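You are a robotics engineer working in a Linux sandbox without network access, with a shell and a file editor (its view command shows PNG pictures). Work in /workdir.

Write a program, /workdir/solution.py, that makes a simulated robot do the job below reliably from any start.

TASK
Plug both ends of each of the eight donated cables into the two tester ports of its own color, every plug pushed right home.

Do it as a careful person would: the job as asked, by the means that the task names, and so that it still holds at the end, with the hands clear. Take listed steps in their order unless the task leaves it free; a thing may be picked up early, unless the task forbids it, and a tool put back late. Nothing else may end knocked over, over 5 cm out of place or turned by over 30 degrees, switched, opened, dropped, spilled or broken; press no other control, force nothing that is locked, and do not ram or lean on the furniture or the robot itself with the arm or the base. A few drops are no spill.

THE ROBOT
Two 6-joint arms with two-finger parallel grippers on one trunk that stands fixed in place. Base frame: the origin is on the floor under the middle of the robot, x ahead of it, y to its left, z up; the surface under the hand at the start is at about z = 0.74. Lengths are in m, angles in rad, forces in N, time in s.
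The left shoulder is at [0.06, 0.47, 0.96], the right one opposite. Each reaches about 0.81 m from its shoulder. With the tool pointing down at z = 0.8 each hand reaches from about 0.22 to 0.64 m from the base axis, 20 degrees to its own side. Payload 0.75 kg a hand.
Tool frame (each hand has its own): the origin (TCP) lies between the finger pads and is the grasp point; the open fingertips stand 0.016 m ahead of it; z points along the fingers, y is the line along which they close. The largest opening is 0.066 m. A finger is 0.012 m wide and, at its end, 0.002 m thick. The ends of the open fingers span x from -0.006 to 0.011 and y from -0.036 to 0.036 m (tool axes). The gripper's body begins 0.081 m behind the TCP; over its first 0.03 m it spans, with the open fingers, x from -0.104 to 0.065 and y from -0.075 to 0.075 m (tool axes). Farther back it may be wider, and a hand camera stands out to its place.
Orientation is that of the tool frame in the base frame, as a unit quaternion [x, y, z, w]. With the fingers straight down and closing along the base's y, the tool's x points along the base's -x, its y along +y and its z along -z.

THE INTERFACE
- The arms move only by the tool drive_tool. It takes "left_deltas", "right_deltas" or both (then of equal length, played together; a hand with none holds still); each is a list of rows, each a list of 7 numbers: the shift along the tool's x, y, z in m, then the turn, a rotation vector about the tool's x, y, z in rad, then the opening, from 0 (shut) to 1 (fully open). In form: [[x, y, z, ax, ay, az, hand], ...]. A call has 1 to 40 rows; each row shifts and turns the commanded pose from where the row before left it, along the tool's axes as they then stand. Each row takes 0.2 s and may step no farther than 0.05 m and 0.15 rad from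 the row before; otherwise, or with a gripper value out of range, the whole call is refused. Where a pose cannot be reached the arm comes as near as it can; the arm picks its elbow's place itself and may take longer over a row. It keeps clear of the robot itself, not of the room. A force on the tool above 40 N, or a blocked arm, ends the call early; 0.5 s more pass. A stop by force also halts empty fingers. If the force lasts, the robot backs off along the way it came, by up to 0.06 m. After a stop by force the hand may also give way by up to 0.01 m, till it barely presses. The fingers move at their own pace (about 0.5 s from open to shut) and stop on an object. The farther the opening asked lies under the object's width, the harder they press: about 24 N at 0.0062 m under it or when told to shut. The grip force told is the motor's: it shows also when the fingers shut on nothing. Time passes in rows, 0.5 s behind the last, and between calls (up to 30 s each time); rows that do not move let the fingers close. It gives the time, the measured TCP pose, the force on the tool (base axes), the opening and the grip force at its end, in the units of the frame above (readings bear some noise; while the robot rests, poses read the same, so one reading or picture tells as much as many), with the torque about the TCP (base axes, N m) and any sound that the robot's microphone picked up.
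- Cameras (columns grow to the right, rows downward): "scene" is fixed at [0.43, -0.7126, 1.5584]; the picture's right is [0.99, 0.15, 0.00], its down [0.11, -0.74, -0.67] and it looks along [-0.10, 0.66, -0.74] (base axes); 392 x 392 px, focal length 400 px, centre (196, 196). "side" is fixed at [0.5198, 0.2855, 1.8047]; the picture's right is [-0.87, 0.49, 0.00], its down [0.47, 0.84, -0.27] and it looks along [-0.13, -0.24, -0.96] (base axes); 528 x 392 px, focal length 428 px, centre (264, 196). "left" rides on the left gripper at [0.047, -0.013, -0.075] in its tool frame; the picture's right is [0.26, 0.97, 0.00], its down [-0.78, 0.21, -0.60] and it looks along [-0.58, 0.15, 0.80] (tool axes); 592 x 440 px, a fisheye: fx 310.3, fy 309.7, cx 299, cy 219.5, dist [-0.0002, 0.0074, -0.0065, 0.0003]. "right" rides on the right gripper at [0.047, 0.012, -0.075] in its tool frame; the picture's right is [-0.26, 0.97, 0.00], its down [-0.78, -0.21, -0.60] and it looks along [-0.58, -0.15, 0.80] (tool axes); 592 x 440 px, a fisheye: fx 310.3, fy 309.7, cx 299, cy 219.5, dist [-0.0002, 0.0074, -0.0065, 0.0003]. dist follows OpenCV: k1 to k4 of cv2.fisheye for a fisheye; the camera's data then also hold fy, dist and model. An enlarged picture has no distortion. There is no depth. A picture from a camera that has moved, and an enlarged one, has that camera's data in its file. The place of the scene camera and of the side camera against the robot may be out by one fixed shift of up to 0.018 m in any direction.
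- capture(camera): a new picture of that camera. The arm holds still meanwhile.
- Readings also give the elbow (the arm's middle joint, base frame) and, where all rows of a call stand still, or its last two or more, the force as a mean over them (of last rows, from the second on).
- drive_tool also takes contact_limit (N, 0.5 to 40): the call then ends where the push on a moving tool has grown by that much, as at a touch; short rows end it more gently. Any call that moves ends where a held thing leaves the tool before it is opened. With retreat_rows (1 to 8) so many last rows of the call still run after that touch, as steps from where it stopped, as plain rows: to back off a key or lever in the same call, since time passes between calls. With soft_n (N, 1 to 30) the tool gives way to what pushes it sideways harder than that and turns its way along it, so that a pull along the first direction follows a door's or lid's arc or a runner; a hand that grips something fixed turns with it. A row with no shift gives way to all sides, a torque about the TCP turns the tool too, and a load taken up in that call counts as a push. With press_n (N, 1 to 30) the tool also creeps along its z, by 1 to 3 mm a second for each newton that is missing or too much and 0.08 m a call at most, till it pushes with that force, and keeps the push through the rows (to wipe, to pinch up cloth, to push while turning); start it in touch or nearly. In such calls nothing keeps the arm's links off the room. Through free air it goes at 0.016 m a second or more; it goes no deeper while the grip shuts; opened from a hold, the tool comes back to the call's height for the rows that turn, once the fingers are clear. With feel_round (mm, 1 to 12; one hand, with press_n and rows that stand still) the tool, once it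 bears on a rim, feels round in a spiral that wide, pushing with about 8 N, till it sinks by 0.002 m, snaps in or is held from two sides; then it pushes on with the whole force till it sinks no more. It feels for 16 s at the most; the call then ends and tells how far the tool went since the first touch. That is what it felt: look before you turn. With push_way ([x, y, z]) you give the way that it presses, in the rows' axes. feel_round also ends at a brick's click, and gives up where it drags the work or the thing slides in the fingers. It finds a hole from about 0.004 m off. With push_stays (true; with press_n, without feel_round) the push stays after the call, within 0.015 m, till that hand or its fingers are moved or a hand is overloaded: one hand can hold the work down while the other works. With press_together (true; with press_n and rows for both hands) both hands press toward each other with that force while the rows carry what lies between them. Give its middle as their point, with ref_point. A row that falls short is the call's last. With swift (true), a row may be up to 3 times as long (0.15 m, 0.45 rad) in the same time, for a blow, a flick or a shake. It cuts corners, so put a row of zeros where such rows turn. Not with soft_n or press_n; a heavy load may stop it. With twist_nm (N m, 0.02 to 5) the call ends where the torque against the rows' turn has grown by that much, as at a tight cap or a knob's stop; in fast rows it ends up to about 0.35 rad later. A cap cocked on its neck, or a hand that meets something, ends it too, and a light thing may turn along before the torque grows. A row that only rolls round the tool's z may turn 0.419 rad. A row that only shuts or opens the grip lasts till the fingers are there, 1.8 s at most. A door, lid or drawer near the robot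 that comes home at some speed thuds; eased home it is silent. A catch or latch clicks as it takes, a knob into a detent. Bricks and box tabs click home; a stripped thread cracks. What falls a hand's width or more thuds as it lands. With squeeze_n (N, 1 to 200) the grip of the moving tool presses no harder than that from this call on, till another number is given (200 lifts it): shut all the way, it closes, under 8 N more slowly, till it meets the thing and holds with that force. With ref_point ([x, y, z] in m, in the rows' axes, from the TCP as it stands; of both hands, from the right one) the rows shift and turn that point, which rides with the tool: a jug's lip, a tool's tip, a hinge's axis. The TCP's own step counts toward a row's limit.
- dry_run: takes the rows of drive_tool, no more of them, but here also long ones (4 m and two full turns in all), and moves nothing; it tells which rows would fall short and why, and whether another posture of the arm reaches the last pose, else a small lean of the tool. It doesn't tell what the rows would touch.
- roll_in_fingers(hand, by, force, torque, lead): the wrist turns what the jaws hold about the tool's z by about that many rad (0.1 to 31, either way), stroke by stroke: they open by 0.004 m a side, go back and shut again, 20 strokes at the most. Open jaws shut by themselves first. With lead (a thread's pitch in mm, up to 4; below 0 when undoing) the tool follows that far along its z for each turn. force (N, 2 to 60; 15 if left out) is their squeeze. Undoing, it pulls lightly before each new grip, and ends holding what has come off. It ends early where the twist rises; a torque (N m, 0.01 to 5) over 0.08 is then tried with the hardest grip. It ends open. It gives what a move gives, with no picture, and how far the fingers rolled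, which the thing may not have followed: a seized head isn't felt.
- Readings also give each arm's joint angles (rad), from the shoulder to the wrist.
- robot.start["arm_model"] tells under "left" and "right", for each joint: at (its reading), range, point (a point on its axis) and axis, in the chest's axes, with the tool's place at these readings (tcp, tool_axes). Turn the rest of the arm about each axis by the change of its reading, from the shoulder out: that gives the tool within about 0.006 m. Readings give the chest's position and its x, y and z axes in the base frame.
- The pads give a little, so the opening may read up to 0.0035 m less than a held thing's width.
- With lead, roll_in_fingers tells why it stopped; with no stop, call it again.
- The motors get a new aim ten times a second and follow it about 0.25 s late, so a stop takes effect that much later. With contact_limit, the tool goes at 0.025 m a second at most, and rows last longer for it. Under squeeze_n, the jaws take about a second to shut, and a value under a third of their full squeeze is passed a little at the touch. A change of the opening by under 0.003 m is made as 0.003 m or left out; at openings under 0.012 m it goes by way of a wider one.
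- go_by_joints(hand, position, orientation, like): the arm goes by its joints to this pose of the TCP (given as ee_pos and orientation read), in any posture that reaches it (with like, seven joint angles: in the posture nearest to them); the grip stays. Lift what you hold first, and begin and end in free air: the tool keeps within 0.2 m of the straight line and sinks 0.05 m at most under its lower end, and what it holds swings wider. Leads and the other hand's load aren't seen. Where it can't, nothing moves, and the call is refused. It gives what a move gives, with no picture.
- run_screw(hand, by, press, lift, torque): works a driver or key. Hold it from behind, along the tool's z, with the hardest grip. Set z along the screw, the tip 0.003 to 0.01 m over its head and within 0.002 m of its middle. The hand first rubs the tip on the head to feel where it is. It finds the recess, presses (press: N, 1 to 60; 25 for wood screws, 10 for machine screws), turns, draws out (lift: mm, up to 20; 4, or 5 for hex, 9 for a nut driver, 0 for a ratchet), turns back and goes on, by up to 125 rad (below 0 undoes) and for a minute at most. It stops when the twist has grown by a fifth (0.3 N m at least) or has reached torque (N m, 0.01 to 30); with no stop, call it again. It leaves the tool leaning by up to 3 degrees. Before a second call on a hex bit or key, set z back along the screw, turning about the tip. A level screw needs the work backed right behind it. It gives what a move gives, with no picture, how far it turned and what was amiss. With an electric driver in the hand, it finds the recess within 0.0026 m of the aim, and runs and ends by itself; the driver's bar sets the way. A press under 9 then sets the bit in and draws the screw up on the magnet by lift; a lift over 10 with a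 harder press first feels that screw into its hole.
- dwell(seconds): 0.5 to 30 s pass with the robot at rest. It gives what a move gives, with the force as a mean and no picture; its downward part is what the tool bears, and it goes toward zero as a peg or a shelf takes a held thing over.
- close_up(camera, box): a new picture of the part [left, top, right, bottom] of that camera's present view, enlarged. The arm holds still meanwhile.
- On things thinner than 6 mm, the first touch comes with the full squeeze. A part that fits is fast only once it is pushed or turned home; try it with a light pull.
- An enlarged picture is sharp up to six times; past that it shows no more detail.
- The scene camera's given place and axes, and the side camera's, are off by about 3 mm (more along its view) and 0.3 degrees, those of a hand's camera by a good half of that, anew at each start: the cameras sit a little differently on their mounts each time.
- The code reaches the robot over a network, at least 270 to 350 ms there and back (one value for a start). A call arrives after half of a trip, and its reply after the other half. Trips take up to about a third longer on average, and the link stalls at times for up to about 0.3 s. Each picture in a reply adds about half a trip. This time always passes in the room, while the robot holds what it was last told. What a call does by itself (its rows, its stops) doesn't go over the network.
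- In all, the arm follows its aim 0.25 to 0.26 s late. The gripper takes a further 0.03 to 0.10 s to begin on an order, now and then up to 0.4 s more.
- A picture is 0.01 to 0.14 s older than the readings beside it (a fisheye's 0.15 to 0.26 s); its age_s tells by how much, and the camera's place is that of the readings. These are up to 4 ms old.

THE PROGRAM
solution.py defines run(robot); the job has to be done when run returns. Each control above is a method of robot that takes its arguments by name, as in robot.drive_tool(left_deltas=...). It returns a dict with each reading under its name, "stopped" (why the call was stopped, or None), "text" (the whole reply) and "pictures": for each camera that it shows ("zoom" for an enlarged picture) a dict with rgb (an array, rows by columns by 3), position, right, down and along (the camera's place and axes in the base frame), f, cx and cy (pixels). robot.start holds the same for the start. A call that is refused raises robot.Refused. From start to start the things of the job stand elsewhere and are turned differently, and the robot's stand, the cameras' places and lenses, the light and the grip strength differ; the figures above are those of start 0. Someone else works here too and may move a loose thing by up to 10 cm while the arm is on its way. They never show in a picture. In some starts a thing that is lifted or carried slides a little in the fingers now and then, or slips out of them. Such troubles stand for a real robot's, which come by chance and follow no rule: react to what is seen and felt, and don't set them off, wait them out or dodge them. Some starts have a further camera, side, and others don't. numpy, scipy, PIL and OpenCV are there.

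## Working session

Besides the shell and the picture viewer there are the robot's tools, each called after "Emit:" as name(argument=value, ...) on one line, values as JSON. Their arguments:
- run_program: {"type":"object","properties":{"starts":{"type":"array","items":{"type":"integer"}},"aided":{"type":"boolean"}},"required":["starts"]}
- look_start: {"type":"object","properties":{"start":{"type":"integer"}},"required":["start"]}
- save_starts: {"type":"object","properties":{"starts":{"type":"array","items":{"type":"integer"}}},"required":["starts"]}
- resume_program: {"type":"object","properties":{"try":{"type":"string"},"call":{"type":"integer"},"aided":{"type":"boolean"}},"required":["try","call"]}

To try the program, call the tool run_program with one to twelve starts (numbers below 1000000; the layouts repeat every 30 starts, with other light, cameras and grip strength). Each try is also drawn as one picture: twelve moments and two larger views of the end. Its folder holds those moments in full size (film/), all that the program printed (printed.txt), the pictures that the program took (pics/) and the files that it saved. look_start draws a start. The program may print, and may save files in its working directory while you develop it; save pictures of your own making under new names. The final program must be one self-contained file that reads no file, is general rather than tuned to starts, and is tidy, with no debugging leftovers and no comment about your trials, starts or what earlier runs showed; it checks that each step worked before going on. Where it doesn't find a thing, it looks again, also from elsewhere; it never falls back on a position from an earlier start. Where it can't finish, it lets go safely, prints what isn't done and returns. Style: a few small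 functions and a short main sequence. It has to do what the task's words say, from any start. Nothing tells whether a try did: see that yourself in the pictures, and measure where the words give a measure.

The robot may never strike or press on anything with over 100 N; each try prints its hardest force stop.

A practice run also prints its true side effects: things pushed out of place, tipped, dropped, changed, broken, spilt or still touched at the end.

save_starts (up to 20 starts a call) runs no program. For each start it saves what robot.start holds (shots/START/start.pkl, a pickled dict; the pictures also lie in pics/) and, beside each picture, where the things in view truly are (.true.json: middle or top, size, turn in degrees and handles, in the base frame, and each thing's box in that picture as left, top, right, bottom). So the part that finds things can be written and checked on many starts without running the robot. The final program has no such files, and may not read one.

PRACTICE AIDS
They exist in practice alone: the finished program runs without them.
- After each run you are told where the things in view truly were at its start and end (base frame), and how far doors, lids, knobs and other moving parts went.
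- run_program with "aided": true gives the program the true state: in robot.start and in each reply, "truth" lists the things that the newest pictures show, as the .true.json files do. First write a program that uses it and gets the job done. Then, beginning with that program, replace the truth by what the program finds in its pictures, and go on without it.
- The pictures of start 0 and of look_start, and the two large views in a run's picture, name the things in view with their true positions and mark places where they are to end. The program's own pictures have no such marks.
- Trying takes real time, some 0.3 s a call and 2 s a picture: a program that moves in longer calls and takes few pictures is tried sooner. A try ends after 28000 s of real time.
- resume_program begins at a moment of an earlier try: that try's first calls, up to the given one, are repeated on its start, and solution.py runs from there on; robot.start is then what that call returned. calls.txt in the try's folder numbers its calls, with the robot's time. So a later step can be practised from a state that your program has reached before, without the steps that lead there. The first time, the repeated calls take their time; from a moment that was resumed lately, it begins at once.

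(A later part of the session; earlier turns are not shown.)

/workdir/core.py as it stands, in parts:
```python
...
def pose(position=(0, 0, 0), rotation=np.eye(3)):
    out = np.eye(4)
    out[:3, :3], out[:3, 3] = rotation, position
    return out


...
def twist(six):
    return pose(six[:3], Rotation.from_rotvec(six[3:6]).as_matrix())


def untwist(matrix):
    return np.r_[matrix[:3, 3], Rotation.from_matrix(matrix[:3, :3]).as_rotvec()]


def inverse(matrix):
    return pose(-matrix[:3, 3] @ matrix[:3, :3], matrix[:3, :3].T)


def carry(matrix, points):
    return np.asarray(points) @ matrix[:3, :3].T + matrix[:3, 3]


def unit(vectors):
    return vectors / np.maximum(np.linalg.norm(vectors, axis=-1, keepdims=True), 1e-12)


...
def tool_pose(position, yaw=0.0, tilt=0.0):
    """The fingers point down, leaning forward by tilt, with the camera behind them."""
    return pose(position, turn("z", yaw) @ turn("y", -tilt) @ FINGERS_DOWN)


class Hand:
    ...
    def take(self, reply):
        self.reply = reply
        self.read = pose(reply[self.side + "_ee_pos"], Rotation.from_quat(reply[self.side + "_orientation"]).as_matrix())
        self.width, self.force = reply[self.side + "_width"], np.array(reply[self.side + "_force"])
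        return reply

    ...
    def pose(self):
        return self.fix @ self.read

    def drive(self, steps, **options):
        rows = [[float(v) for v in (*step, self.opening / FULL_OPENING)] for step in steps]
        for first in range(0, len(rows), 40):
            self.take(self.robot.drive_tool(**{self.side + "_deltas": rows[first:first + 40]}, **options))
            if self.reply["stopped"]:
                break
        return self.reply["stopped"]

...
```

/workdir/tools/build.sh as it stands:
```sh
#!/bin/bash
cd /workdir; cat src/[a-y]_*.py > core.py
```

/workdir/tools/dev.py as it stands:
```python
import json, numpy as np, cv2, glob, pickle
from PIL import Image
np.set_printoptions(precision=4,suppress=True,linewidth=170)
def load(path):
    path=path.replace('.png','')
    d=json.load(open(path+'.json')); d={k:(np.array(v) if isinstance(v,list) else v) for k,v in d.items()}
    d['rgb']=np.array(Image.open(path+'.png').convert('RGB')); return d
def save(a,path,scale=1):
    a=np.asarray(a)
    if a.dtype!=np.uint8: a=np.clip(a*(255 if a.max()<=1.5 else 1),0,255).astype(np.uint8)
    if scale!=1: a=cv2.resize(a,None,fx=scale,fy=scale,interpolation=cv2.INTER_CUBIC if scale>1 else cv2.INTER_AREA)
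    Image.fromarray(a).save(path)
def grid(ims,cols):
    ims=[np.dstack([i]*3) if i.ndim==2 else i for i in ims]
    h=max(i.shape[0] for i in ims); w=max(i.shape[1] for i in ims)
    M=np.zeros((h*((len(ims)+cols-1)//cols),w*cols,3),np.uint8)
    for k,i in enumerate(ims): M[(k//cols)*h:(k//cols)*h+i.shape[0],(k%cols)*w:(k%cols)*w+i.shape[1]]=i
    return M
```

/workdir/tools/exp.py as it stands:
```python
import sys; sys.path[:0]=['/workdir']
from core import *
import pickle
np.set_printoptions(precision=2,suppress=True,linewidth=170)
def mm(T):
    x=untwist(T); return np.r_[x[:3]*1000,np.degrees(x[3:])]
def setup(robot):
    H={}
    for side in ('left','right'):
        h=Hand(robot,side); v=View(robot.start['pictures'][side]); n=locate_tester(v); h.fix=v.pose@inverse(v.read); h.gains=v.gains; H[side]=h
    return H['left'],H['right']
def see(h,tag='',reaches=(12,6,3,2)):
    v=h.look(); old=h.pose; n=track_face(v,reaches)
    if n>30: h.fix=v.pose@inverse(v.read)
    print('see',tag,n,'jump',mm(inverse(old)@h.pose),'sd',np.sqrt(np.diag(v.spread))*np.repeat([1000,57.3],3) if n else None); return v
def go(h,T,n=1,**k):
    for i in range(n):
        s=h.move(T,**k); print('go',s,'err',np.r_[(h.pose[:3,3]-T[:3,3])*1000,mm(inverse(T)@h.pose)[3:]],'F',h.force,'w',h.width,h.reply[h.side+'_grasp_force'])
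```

```bash
cd /workdir; head -66 runs/005_start0/printed.txt | cut -c1-150;  ls runs/005_start0/pics | grep png | tr '\n' ' '; python3 - <<'E'
import glob,sys
sys.path.insert(0,'tools')
from dev import *
z=sorted(glob.glob('runs/005_start0/pics/*zoom.png'))
save(grid([load(f)['rgb'][::-1,::-1] for f in z],3),'v/a.png',0.9)
E
```

```text
go None err [-0.97  2.55 -1.1  -0.4   0.08  0.12] F [5.1 3.7 1.6] w 0.0659 0.2
go None err [-0.71 -4.89  5.7   0.98  0.07 -0.04] F [ 0.8 -0.9  3.6] w 0.0659 0.1
see  50 jump [ 3.8   2.18 -3.56  1.79  0.73 -0.89] sd [0.38 0.74 0.43 0.25 0.13 0.05]
go None err [-3.64  1.93 -4.68 -0.8   0.3  -0.01] F [-7.8  6.5  2.8] w 0.0659 0.1
see  37 jump [ 6.48 -1.07  4.61 -1.48 -1.66  0.49] sd [0.45 0.67 0.5  0.28 0.22 0.08]
0.04 0.04
see  101 jump [ 5.89  0.08  0.1  -0.42  1.02  2.41] sd [0.25 0.35 0.11 0.15 0.11 0.03]
0.02 0.02
see  113 jump [-0.19  0.16  0.39 -0.17  0.1  -0.06] sd [0.13 0.34 0.1  0.15 0.05 0.03]
0.012 0.0119
see  134 jump [-0.11 -0.06 -0.17  0.02  0.01 -0.02] sd [0.12 0.25 0.08 0.11 0.04 0.02]
0 0.0
see  156 jump [ 0.11  0.15 -0.05  0.03 -0.13  0.04] sd [0.18 0.28 0.07 0.12 0.05 0.02]
2 1 [0. 0. 0.] tot [-11.71   1.22 -13.55] [-2.81 -0.31  2.96] [-2.6  2.   0.5]
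2 1 [0.11 0.09 0.  ] tot [-11.6    1.31 -13.54] [-2.93 -0.31  2.98] [-1.5  0.   0.6]
2 1 [-0.08  0.31 -0.  ] tot [-11.69   1.62 -13.54] [-2.93 -0.2   2.98] [ 0.1 -0.2 -1.5]
2 1 [-0.17  0.61  0.2 ] tot [-11.86   2.23 -13.35] [-3.04 -0.2   3.  ] [-0.8  0.4 -1. ]
2 -1 [ 0.19 -0.11  0.11] tot [-11.67   2.12 -13.24] [-3.04 -0.2   3.  ] [ 2.3 -3.5 -0.6]
2 -1 [ 0.09 -0.11  0.  ] tot [-11.57   2.01 -13.24] [-2.95 -0.2   2.87] [ 0.  -0.4  0. ]
2 -1 [ 0.38 -0.32  0.11] tot [-11.2    1.69 -13.13] [-2.83 -0.31  2.85] [ 0.5 -2.2  0.4]
2 -1 [ 0.19 -0.11  0.01] tot [-11.     1.58 -13.12] [-2.71 -0.42  2.83] [ 0.5 -0.2  1.1]
2 -1 [ 0.19 -0.21  0.01] tot [-10.81   1.36 -13.12] [-2.7  -0.42  2.94] [-1.1  0.9  1.8]
2 -1 [ 0.11  0.09 -0.1 ] tot [-10.7    1.46 -13.21] [-2.7  -0.42  2.94] [-1.5  1.1  2.2]
2 -1 [ 0.39 -0.42 -0.49] tot [-10.31   1.04 -13.7 ] [-2.58 -0.53  2.92] [-1.5  1.6  3.2]
2 -1 [ 0.01  0.1  -0.1 ] tot [-10.3    1.14 -13.8 ] [-2.58 -0.53  2.92] [-1.4  1.6  2.8]
2 1 [ 0.12  0.1  -0.4 ] tot [-10.18   1.24 -14.19] [-2.56 -0.53  3.04] [-2.   0.5  2.5]
2 1 [ 0.11  0.09 -0.1 ] tot [-10.07   1.33 -14.29] [-2.56 -0.53  3.04] [-1.   1.4  2. ]
2 1 [-0.18  0.31 -0.1 ] tot [-10.25   1.65 -14.39] [-2.67 -0.53  3.05] [0.  0.7 0.3]
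2 1 [-0.08  0.21 -0.2 ] tot [-10.33   1.85 -14.6 ] [-2.79 -0.42  3.07] [ 1.6 -1.7  0.1]
see  89 jump [ 0.24 -0.06  0.1  -0.01  0.08 -0.01] sd [0.3  0.47 0.16 0.22 0.14 0.03]
1 1 [ 0.12  0.29 -0.09] tot [-10.4    2.11 -14.87] [-2.82 -0.35  2.94] [ 2.1 -3.6  0.1]
1 1 [ 0.25  0.79 -0.19] tot [-10.15   2.89 -15.05] [-2.84 -0.35  2.83] [ 4.1 -5.5 -0.6]
1 1 [ 0.09  1.2  -0.59] tot [-10.06   4.1  -15.64] [-2.84 -0.24  2.83] [ 2.7 -5.8 -0.3]
1 1 [-0.88  1.27 -1.52] tot [-10.94   5.36 -17.16] [-2.94 -0.13  2.96] [ 5.1 -5.6 -1.7]
1 -1 [-0.18  0.31 -0.2 ] tot [-11.12   5.68 -17.37] [-2.94 -0.13  2.96] [ 5.1 -5.  -2.9]
1 -1 [-0.25  0.62 -0.5 ] tot [-11.36   6.3  -17.87] [-3.06 -0.02  2.98] [ 2.1 -1.9 -3.6]
1 -1 [-0.09  0.21 -0.  ] tot [-11.45   6.5  -17.87] [-3.06 -0.02  2.98] [-1.3  1.7 -0.2]
1 -1 [-0.09  0.3   0.1 ] tot [-11.54   6.81 -17.77] [-3.2   0.09  2.89] [-3.3  4.   0.1]
1 -1 [ 0.08 -0.21  0.2 ] tot [-11.46   6.6  -17.57] [-3.19 -0.02  2.89] [-5.2  5.8  0.9]
1 -1 [ 0.81 -0.66  1.62] tot [-10.65   5.94 -15.95] [-3.3  -0.02  2.9 ] [-5.1  6.   1.2]
1 -1 [ 0.17 -0.31  0.4 ] tot [-10.48   5.62 -15.54] [-3.32 -0.02  2.79] [-7.1  5.   1. ]
1 -1 [ 1.3  -2.4   2.03] tot [ -9.18   3.23 -13.52] [-3.09 -0.24  2.75] [-6.4  7.5  3.1]
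1 1 [ 0.09 -0.21  0.1 ] tot [ -9.09   3.02 -13.41] [-3.08 -0.35  2.75] [-3.1  4.5  2.7]
1 1 [ 0.08 -0.31  0.  ] tot [ -9.01   2.71 -13.41] [-2.97 -0.35  2.74] [-1.5  1.1  1.7]
1 1 [ 0.37 -0.62  0.01] tot [ -8.65   2.09 -13.41] [-2.74 -0.46  2.7 ] [-0.8  0.3  1.9]
1 1 [ 0.   0.  -0.1] tot [ -8.64   2.09 -13.51] [-2.74 -0.46  2.7 ] [0.5 0.1 2. ]
see  93 jump [-0.19  0.02  0.09 -0.05  0.02  0.01] sd [0.22 0.38 0.14 0.18 0.1  0.03]
0 1 [ 0.   0.  -0.1] tot [ -8.43   2.11 -13.63] [-2.79 -0.43  2.71] [-1.5  0.2  1.6]
0 1 [-0.1   0.01 -0.1 ] tot [ -8.53   2.11 -13.73] [-2.79 -0.43  2.71] [-3.8  3.1  1.6]
0 1 [0.42 0.38 0.02] tot [ -8.11   2.49 -13.71] [-2.89 -0.32  2.84] [-3.1  2.5  1.2]
0 1 [0.11 0.09 0.  ] tot [ -8.     2.58 -13.71] [-2.89 -0.32  2.84] [-2.7  2.   1.1]
0 -1 [ 0.   0.  -0.1] tot [ -8.     2.59 -13.81] [-2.89 -0.32  2.84] [-0.9 -1.   1. ]
0 -1 [ 0.   0.  -0.1] tot [ -7.99   2.59 -13.91] [-2.89 -0.32  2.84] [-1.4 -1.2  1.2]
0 -1 [ 0.   0.  -0.1] tot [ -7.99   2.59 -14.01] [-2.89 -0.32  2.84] [ 4.3 -3.6  0. ]
0 -1 [-0.09  0.11 -0.2 ] tot [ -8.08   2.69 -14.21] [-2.89 -0.32  2.84] [ 3.5 -3.9 -0.3]
0 -1 [-0.66  0.54 -0.42] tot [ -8.73   3.24 -14.63] [-3.01 -0.21  2.86] [ 4.4 -5.2 -0.6]
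0 -1 [-1.3   0.99 -1.34] tot [-10.04   4.23 -15.96] [-3.14 -0.11  2.76] [ 5.8 -5.3 -0.8]
0 -1 [-0.73  0.75 -0.92] tot [-10.77   4.98 -16.88] [-3.24  0.    2.89] [ 5.5 -5.9 -2.3]
0 -1 [-0.31 -0.28 -0.21] tot [-11.07   4.7  -17.09] [-3.14 -0.11  2.76] [ 5.8 -5.8 -0.5]
0 1 [-0.19  0.11 -0.11] tot [-11.27   4.81 -17.2 ] [-3.14 -0.11  2.76] [ 5.7 -4.4 -1.3]
0 1 [-0.2  -0.09 -0.11] tot [-11.47   4.72 -17.31] [-3.14 -0.11  2.76] [ 4.  -2.6 -0.9]
0 1 [-0.1   0.01 -0.  ] tot [-11.57   4.73 -17.31] [-3.14 -0.11  2.76] [-0.1  0.5 -0.7]
0 1 [-0.  -0.   0.1] tot [-11.57   4.73 -17.21] [-3.14 -0.11  2.76] [-4.5  3.9  0.5]
see  93 jump [ 0.72 -0.23 -0.35  0.04 -0.38 -0.05] sd [0.21 0.43 0.15 0.19 0.1  0.03]
go None err [ 0.38  0.72 -7.07 -0.7   0.32  0.12] F [ 4.1 -3.3 -4.8] w 0.03 0.1
go None err [ 0.99 -2.2   1.14  0.09  0.15 -0.12] F [ 7.4 -6.3 -4.5] w 0.03 0.0
000_left.png 000_right.png 000_scene.png 000_side.png 004_left.png 006_left.png 008_left.png 009_zoom.png 012_left.png 013_zoom.png 015_left.png 016_zoom.png 019_left.png 020_zoom.png 041_left.png 061_left.png 082_left.png 085_left.png 086_zoom.png 090_left.png 091_zoom.png 093_left.png 094_zoom.png 098_left.png 099_zoom.png 102_right.png 103_zoom.png 104_side.png 105_scene.png 
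```

View /workdir/v/a.png

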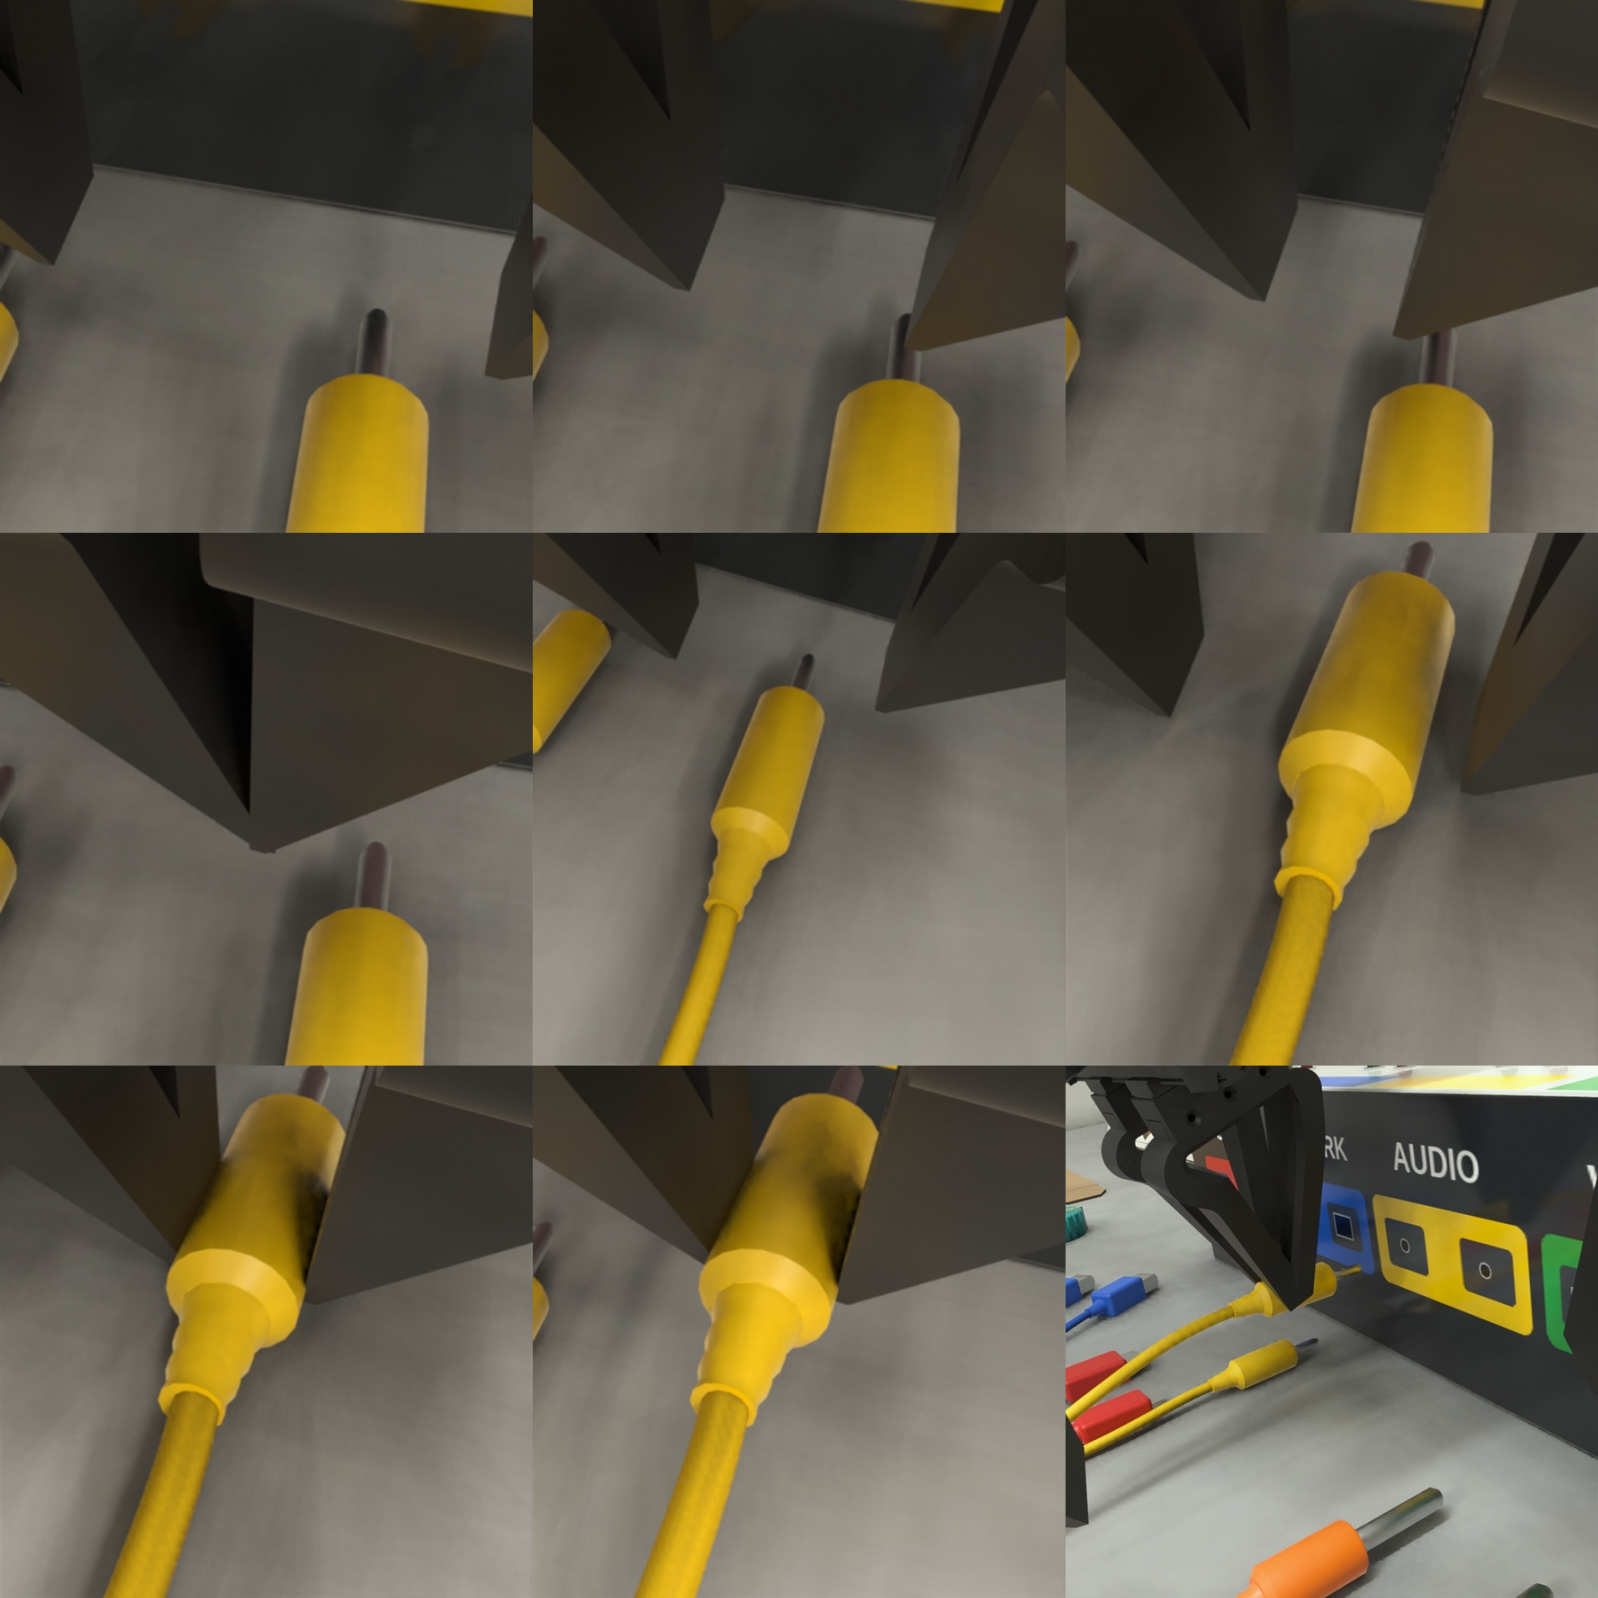

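```bash
cd /workdir; cat > src/c_kin.py <<'E'


# ---------------------------------------------------------------- kinematics

class Chain:
    """The six moving joints of an arm, in the base frame."""

    def __init__(self, start, side):
        model = start["arm_model"][side]
        self.used = [i for i, axis in enumerate(model["axis"]) if np.any(axis)]
        chest = pose(start["chest position"], np.array(start["chest axes"]).T)
        self.home, self.limits = np.array(model["at"])[self.used], np.array(model["range"])[self.used]
        self.axes = unit(np.array(model["axis"])[self.used] @ chest[:3, :3].T)
        self.points = carry(chest, np.array(model["point"])[self.used])
        self.tool = chest @ pose(model["tcp"], Rotation.from_matrix(np.array(model["tool_axes"]).T).as_matrix())

    def forward(self, angles):
        """The tool's pose and its Jacobian (shift, then turn, in base axes)."""
        moved, axes, points = np.eye(4), [], []
        turns = Rotation.from_rotvec(self.axes * (angles - self.home)[:, None]).as_matrix()
        for axis, point, rotation in zip(self.axes, self.points, turns):
            axes.append(moved[:3, :3] @ axis)
            points.append(carry(moved, point))
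            moved = moved @ pose(point - rotation @ point, rotation)
        tool = moved @ self.tool
        return tool, np.vstack([np.cross(axes, tool[:3, 3] - points).T, np.transpose(axes)])

    def solve(self, target, angles):
        """Joint angles near the given ones for a tool pose, and how far they miss it."""
        for _ in range(25):
            tool, jac = self.forward(angles)
            error = np.r_[target[:3, 3] - tool[:3, 3], Rotation.from_matrix(target[:3, :3] @ tool[:3, :3].T).as_rotvec()]
            miss = np.linalg.norm(error * (1, 1, 1, 0.2, 0.2, 0.2))
            if miss < 2e-6:
                break
            step = np.linalg.solve(jac.T @ jac + 1e-5 * np.eye(6), jac.T @ error)
            angles = np.clip(angles + step * min(1, 0.4 / max(abs(step).max(), 1e-9)), *self.limits.T)
        return angles, miss
E
tools/build.sh
cat > solution.py <<'E'
import sys; sys.path[:0]=['/workdir/tools']
from exp import *
def run(robot):
    L,R=setup(robot); rad=np.radians; log=[]
    for h in (L,R):
        ch=Chain(robot.start,h.side); sg=1 if h is L else -1
        cmd=h.read.copy()
        def send(Ts,tag):
            nonlocal cmd
            steps=[]
            for T in Ts:
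                steps.append(untwist(inverse(cmd)@T)); cmd=T
            h.drive(steps); log.append(dict(side=h.side,tag=tag,cmd=cmd.copy(),read=h.read.copy(),q=np.array(h.reply[h.side+'_joint angles'])[ch.used],F=h.force,M=np.array(h.reply[h.side+'_torque']),t=h.reply['time_s']))
        def line(T):
            d=untwist(inverse(cmd)@T); n=int(max(np.linalg.norm(d[:3])/0.025,np.linalg.norm(d[3:])/0.1))+1
            send([cmd@twist(d*(i+1)/n) for i in range(n)]+[T],'line')
        h.opening=0.012
        for y in (0.33,0.17,0.02):
            T=tool_pose([0.44,sg*y,0.83],0,rad(20)); line(T)
            q0,_=ch.solve(T,ch.home)
            for a in list(np.arange(1,9)*0.005)+list(0.04-np.arange(1,17)*0.005)+list(-0.04+np.arange(1,17)*0.005):
                send([ch.forward(q0+a*np.array([0.7,1,-1,2,2,2]))[0]],'ramp')
            for k in range(3): send([cmd]*10,'wait')
        line(tool_pose([0.3,sg*0.35,1.0]))
    pickle.dump((log,{k:robot.start[k] for k in ('arm_model','chest position','chest axes')}),open('log.pkl','wb'))
E
```

```text
(no output)
```

Emit:
run_program(starts=[0,1])

```text
start 0: the program ran to its end; ended at 330 s after 266 calls; force stops 0; side effects: none; picture: runs/006_start0/film.png
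truly, at the start (base frame, m): red cable middle [0.286, 0.201, 0.743]; red plug middle [0.386, 0.23, 0.745], turned -86.0 degrees; red plug middle [0.382, 0.185, 0.745], turned -86.0 degrees; blue cable middle [0.327, 0.289, 0.743]; blue plug middle [0.396, 0.358, 0.747], turned -58.0 degrees; blue plug middle [0.425, 0.323, 0.747], turned -58.0 degrees; yellow cable middle [0.35, 0.147, 0.743]; yellow plug middle [0.447, 0.177, 0.746], turned -85.0 degrees; yellow plug middle [0.445, 0.132, 0.746], turned -85.0 degrees; green cable middle [0.306, -0.05, 0.743]; green plug middle [0.4, -0.025, 0.746], turned -88.0 degrees; green plug middle [0.408, -0.069, 0.746], turned -88.0 degrees; orange cable middle [0.302, 0.032, 0.743]; orange plug middle [0.41, 0.058, 0.747], turned -87.0 degrees; orange plug middle [0.406, 0.013, 0.747], turned -87.0 degrees; white cable middle [0.296, -0.175, 0.743]
truly, at the end (base frame, m): red cable middle [0.286, 0.201, 0.743]; red plug middle [0.386, 0.23, 0.745], turned -86.0 degrees; red plug middle [0.382, 0.185, 0.745], turned -86.0 degrees; blue cable middle [0.327, 0.289, 0.743]; blue plug middle [0.396, 0.358, 0.747], turned -58.0 degrees; blue plug middle [0.425, 0.323, 0.747], turned -58.0 degrees; yellow cable middle [0.35, 0.147, 0.743]; yellow plug middle [0.447, 0.177, 0.746], turned -85.0 degrees; yellow plug middle [0.445, 0.132, 0.746], turned -85.0 degrees; green cable middle [0.306, -0.05, 0.743]; green plug middle [0.4, -0.025, 0.746], turned -88.0 degrees; green plug middle [0.408, -0.069, 0.746], turned -88.0 degrees; orange cable middle [0.302, 0.032, 0.743]; orange plug middle [0.41, 0.058, 0.747], turned -87.0 degrees; orange plug middle [0.406, 0.013, 0.747], turned -87.0 degrees; white cable middle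 [0.296, -0.175, 0.743]

start 1: the program ran to its end; ended at 338 s after 266 calls; force stops 0; side effects: none; picture: runs/006_start1/film.png
truly, at the start (base frame, m): red cable middle [0.306, 0.306, 0.743]; red plug middle [0.401, 0.262, 0.745], turned -129.0 degrees; red plug middle [0.366, 0.231, 0.745], turned -125.0 degrees; blue cable middle [0.291, 0.316, 0.746]; blue plug middle [0.357, 0.388, 0.747], turned -57.0 degrees; blue plug middle [0.388, 0.353, 0.747], turned -57.0 degrees; yellow cable middle [0.342, 0.173, 0.743]; yellow plug middle [0.439, 0.204, 0.746], turned -85.0 degrees; yellow plug middle [0.437, 0.158, 0.746], turned -85.0 degrees; green cable middle [0.351, -0.038, 0.743]; green plug middle [0.443, -0.039, 0.746], turned -94.0 degrees; green plug middle [0.445, -0.085, 0.746], turned -94.0 degrees; orange cable middle [0.298, 0.098, 0.743]; orange plug middle [0.41, 0.106, 0.747], turned -97.0 degrees; orange plug middle [0.398, 0.062, 0.747], turned -97.0 degrees; white cable middle [0.282, -0.088, 0.743]
truly, at the end (base frame, m): red cable middle [0.306, 0.306, 0.743]; red plug middle [0.401, 0.262, 0.745], turned -129.0 degrees; red plug middle [0.366, 0.231, 0.745], turned -125.0 degrees; blue cable middle [0.291, 0.316, 0.746]; blue plug middle [0.357, 0.388, 0.747], turned -57.0 degrees; blue plug middle [0.388, 0.353, 0.747], turned -57.0 degrees; yellow cable middle [0.342, 0.173, 0.743]; yellow plug middle [0.439, 0.204, 0.746], turned -85.0 degrees; yellow plug middle [0.437, 0.158, 0.746], turned -85.0 degrees; green cable middle [0.351, -0.038, 0.743]; green plug middle [0.443, -0.039, 0.746], turned -94.0 degrees; green plug middle [0.445, -0.085, 0.746], turned -94.0 degrees; orange cable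 middle [0.298, 0.098, 0.743]; orange plug middle [0.41, 0.106, 0.747], turned -97.0 degrees; orange plug middle [0.398, 0.062, 0.747], turned -97.0 degrees; white cable middle [0.282, -0.088, 0.743]
```

```bash
cd /workdir; python3 -c "import matplotlib; print(matplotlib.__version__)"; cat > tools/plot.py <<'E'
import numpy as np, cv2
COL=[(220,0,0),(0,150,0),(0,0,230),(200,120,0),(160,0,160),(0,160,160),(0,0,0),(120,120,120)]
def plot(series,title='',w=300,h=230,dots=False):
    im=np.full((h,w,3),255,np.uint8)
    X=np.concatenate([np.asarray(s[0],float) for s in series]);Y=np.concatenate([np.asarray(s[1],float) for s in series])
    x0,x1,y0,y1=X.min(),X.max()+1e-9,Y.min(),Y.max()+1e-9
    f=lambda x,y:np.c_[45+(np.asarray(x)-x0)/(x1-x0)*(w-55),h-18-(np.asarray(y)-y0)/(y1-y0)*(h-38)].round().astype(np.int32)
    if y0<0<y1: cv2.polylines(im,[f([x0,x1],[0,0])],False,(200,200,200))
    for i,s in enumerate(series):
        p=f(*s)
        if not dots: cv2.polylines(im,[p],False,COL[i%8],1,cv2.LINE_AA)
        for a in p: cv2.circle(im,tuple(map(int,a)),1,COL[i%8],-1)
    T=lambda t,p:cv2.putText(im,t,p,0,0.38,(0,0,0),1,cv2.LINE_AA)
    T(title,(50,12));T('%.3g'%y1,(0,24));T('%.3g'%y0,(0,h-18));T('%.3g'%x0,(40,h-4));T('%.3g'%x1,(w-45,h-4))
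    return im
E
cat > /tmp/b.py <<'E'
import sys,time; sys.path[:0]=['/workdir/tools','/workdir']
from dev import *; from core import *; from plot import plot
ims=[]
for run in ('006_start0','006_start1'):
  log,st=pickle.load(open(f'/workdir/runs/{run}/log.pkl','rb'))
  for side in ('left','right'):
    ch=Chain(st,side); L=[l for l in log if l['side']==side]
    qc=np.array([ch.solve(l['cmd'],l['q'])[0] for l in L]); q=np.array([l['q'] for l in L]); qr=np.array([ch.solve(l['read'],l['q'])[0] for l in L])
    print('fk err',np.abs(qr-q).max(0)*1000)
    tau=np.array([ch.forward(l['q'])[1].T@np.r_[l['F'],l['M']] for l in L])
    segs=[slice(44*i+1,44*i+44) for i in range(3)]
    for j in range(6): ims.append(plot([(1000*(qc[s,j]-qc[s,j][0]),1000*(qc[s,j]-qr[s,j])) for s in segs],f'{side} j{j} cmd-q vs cmd'))
    if run.endswith('0'):
      for j in range(6): ims.append(plot([(1000*(qc[s,j]-qr[s,j]),tau[s,j]) for s in segs],f'{side} j{j} tau vs cmd-q',dots=True))
    print([np.polyfit(qc[:,j]-qr[:,j],tau[:,j],1).round(2) for j in range(6)])
save(grid(ims,6),'/workdir/v/a.png')
E
python3 /tmp/b.py
```

```text
fk err [1.9141 2.6147 3.4459 6.6421 3.4288 6.6327]
[array([-109.6 ,   -0.05]), array([8.48, 0.47]), array([-212.13,    0.4 ]), array([-2.57, -0.02]), array([39.58,  0.4 ]), array([-4.33,  0.03])]
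fk err [2.0044 2.1476 5.3368 4.4469 3.423  6.6508]
[array([-91.98,   0.13]), array([-3.77,  0.32]), array([-191.85,    0.9 ]), array([-3.17, -0.03]), array([82.86,  0.51]), array([-7.9 ,  0.03])]
fk err [2.29   2.1217 2.7402 5.7814 3.7517 5.6564]
[array([-125.87,   -0.05]), array([12.33,  0.56]), array([-250.55,    1.02]), array([-0.43,  0.03]), array([86.56,  0.66]), array([-4.76,  0.03])]
fk err [2.1759 2.4174 3.9563 5.1418 3.9196 6.2752]
[array([-110.85,    0.08]), array([3.97, 0.42]), array([-248.04,    0.5 ]), array([-2.37, -0.02]), array([134.27,   0.41]), array([-6.08,  0.03])]Traceback (most recent call last):
  File "<string>", line 1, in <module>
    import matplotlib; print(matplotlib.__version__)
    ^^^^^^^^^^^^^^^^^
ModuleNotFoundError: No module named 'matplotlib'
```

View /workdir/v/a.png

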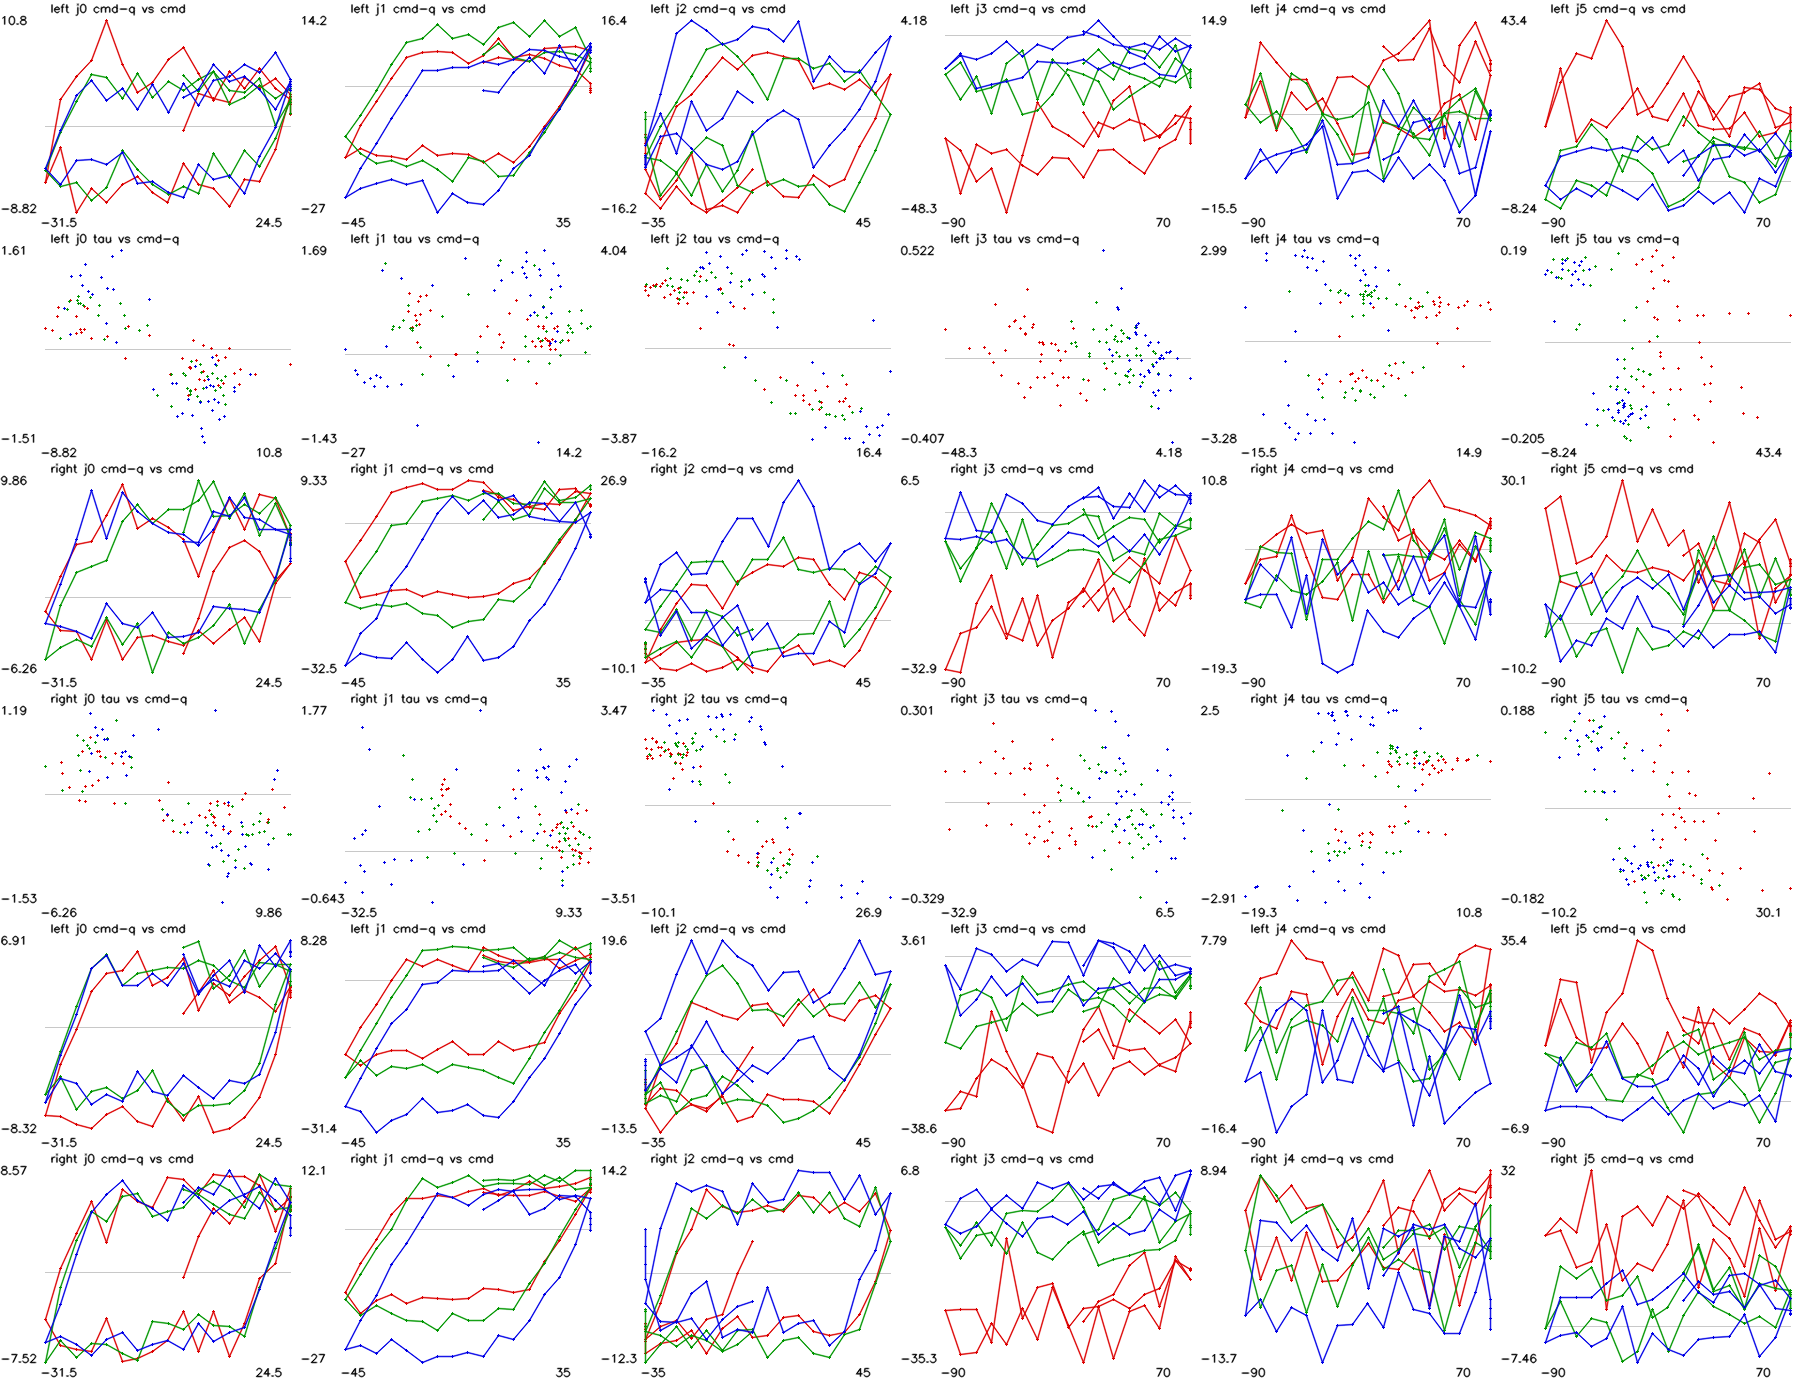

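```bash
cd /workdir; cat > solution.py <<'E'
import sys; sys.path[:0]=['/workdir/tools']
from exp import *
def run(robot):
    L,R=setup(robot); rad=np.radians
    h=L; h.opening=0.012
    go(h,tool_pose([-0.06,0.15,0.09],0,rad(20)))
    T0=h.read.copy()
    def rep(tag):
        print(tag,'%.1f'%h.reply['time_s'],np.r_[(h.read[:3,3]-T0[:3,3])*1000,mm(inverse(T0)@h.read)[3:]],h.force,h.reply.get('left_mean force'),h.reply['left_joint angles'])
    z=np.zeros(6)
    for i in range(5): h.drive([z]*2); rep('zero')
    for i in range(8): h.drive([np.array([1e-5*(-1)**i,0,0,0,0,0]),z,z]); rep('tiny')
    for i in range(8): h.drive([np.array([3e-4*(-1)**i,0,0,0,0,0]),z,z]); rep('0.3mm')
    d=np.r_[np.array([1,0,0])@T0[:3,:3],0,0,0]*0.02
    for i in range(8): h.drive([-d/2,-d/2,d/2,d/2,z,z]); rep('back and forth')
    for i in range(6): h.drive([-d/2,-d/2]+[d/10]*10+[z,z]); rep('slow')
    for i in range(6): h.drive([-d/2,-d/2]+[d/2]*2+[z,z],contact_limit=30); rep('contact')
    for i in range(4): h.drive([-d/2,-d/2]+[d/2]*2+[z,z],soft_n=30); rep('soft')
    print(robot.dry_run(left_deltas=[[0,0,0.01,0,0,0,1]])['text'])
    print(robot.dry_run(left_deltas=[[-0.5,0,0.01,0,0,0,1]])['text'])
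    for i in range(5):
        h.take(robot.go_by_joints(hand='left',position=[0.40,0.15,0.85],orientation=list(Rotation.from_matrix(T0[:3,:3]).as_quat()))); rep('joints')
    print(h.reply['text'])
E
```

```text
(no output)
```

Emit:
run_program(starts=[0])

```text
start 0: the program ran to its end; ended at 104 s after 53 calls; force stops 0; side effects: none; picture: runs/007_start0/film.png
truly, at the start (base frame, m): red cable middle [0.286, 0.201, 0.743]; red plug middle [0.386, 0.23, 0.745], turned -86.0 degrees; red plug middle [0.382, 0.185, 0.745], turned -86.0 degrees; blue cable middle [0.327, 0.289, 0.743]; blue plug middle [0.396, 0.358, 0.747], turned -58.0 degrees; blue plug middle [0.425, 0.323, 0.747], turned -58.0 degrees; yellow cable middle [0.35, 0.147, 0.743]; yellow plug middle [0.447, 0.177, 0.746], turned -85.0 degrees; yellow plug middle [0.445, 0.132, 0.746], turned -85.0 degrees; green cable middle [0.306, -0.05, 0.743]; green plug middle [0.4, -0.025, 0.746], turned -88.0 degrees; green plug middle [0.408, -0.069, 0.746], turned -88.0 degrees; orange cable middle [0.302, 0.032, 0.743]; orange plug middle [0.41, 0.058, 0.747], turned -87.0 degrees; orange plug middle [0.406, 0.013, 0.747], turned -87.0 degrees; white cable middle [0.296, -0.175, 0.743]
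truly, at the end (base frame, m): red cable middle [0.286, 0.201, 0.743]; red plug middle [0.386, 0.23, 0.745], turned -86.0 degrees; red plug middle [0.382, 0.185, 0.745], turned -86.0 degrees; blue cable middle [0.327, 0.289, 0.743]; blue plug middle [0.396, 0.358, 0.747], turned -58.0 degrees; blue plug middle [0.425, 0.323, 0.747], turned -58.0 degrees; yellow cable middle [0.35, 0.147, 0.743]; yellow plug middle [0.447, 0.177, 0.746], turned -85.0 degrees; yellow plug middle [0.445, 0.132, 0.746], turned -85.0 degrees; green cable middle [0.306, -0.05, 0.743]; green plug middle [0.4, -0.025, 0.746], turned -88.0 degrees; green plug middle [0.408, -0.069, 0.746], turned -88.0 degrees; orange cable middle [0.302, 0.032, 0.743]; orange plug middle [0.41, 0.058, 0.747], turned -87.0 degrees; orange plug middle [0.406, 0.013, 0.747], turned -87.0 degrees; white cable middle [0.296, -0.175, 0.743]
34, 0.532, 0.0, 1.653, -0.332, 0.784, 1.077]
contact 83.8 [-3.1   7.1  -2.9  -0.62  0.11 -0.25] [-6.7  5.8  1.5] [-6.59, 6.72, 0.91] [0.834, 0.527, 0.0, 1.663, -0.333, 0.777, 1.082]
contact 86.6 [-3.5   5.6  -4.   -0.62  0.11 -0.25] [-6.7  6.1  1.5] [-6.88, 6.6, 1.16] [0.838, 0.531, 0.0, 1.66, -0.333, 0.778, 1.084]
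contact 89.4 [-3.8   6.3  -4.1  -0.62  0.11 -0.25] [-7.3  6.   1.2] [-7.04, 6.57, 1.37] [0.838, 0.529, 0.0, 1.665, -0.335, 0.775, 1.084]
soft 91.4 [-2.9   6.4  -4.6  -0.64  0.11 -0.37] [-7.4  4.9  1. ] [-6.48, 6.28, 1.04] [0.836, 0.531, 0.0, 1.662, -0.333, 0.775, 1.084]
soft 93.4 [-3.1   6.6  -4.5  -0.62  0.11 -0.25] [-6.6  6.7  1. ] [-6.46, 6.6, 1.05] [0.836, 0.531, 0.0, 1.663, -0.335, 0.775, 1.084]
soft 95.5 [-3.3   6.6  -4.4  -0.62  0.11 -0.25] [-6.5  6.5  1.3] [-6.21, 6.45, 1.02] [0.836, 0.531, 0.0, 1.663, -0.335, 0.775, 1.084]
soft 97.5 [-3.1   6.8  -4.6  -0.64  0.11 -0.37] [-6.9  7.1  1.5] [-6.74, 6.2, 1.12] [0.836, 0.531, 0.0, 1.663, -0.335, 0.775, 1.086]
every row is in reach
left hand would fall short: row 1 (row 1: the arm is stretched; short by 0.299 m and 0.0 rad; no clear posture reaches the last pose from here)
joints 99.5 [-23.7   20.     8.1   -1.26   1.14   0.19] [ 7.  -6.8 -3.7] None [0.848, 0.452, 0.0, 1.749, -0.325, 0.791, 1.082]
joints 100.5 [-24.2   20.4    8.1   -1.37   1.27   0.21] [ 6.6 -6.9 -2.9] None [0.848, 0.45, 0.0, 1.751, -0.325, 0.791, 1.082]
joints 101.5 [-24.4   20.4    8.1   -1.37   1.27   0.21] [ 6.3 -5.9 -2.7] None [0.848, 0.45, 0.0, 1.751, -0.325, 0.791, 1.082]
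joints 102.5 [-24.6   20.5    8.1   -1.37   1.27   0.21] [ 6.  -5.9 -2.9] None [0.848, 0.45, 0.0, 1.751, -0.325, 0.791, 1.082]
joints 103.6 [-24.7   20.5    8.2   -1.37   1.27   0.21] [ 6.3 -5.8 -2.7] None [0.848, 0.45, 0.0, 1.752, -0.325, 0.791, 1.082]
time_s: 103.6
left_ee_pos: [0.3983, 0.1542, 0.8358]
left_orientation: [-0.011, 0.99, 0.009, 0.143]
left_force: [6.3, -5.8, -2.7]
left_torque: [-0.03, -0.07, -0.05]
left_width: 0.0124
left_grasp_force: 0.0
left_joint angles: [0.848, 0.45, 0.0, 1.752, -0.325, 0.791, 1.082]
left_elbow: [0.182, 0.332, 1.2039]
right_ee_pos: [0.3044, -0.1789, 1.0748]
right_orientation: [-0.002, 1.0, -0.005, -0.007]
right_force: [0.9, 0.0, 0.3]
right_torque: [-0.01, 0.01, 0.02]
right_width: 0.0659
right_grasp_force: 0.1
right_joint angles: [0.869, 0.084, 0.0, 1.419, 0.003, 1.656, 0.866]
right_elbow: [0.1137, -0.406, 1.254]
chest position: [-0.0001, -0.0, 0.9601]
chest axes: [[1.0, 0.0, 0.0], [0.0, 1.0, 0.0], [0.0, 0.0, 1.0]]
```

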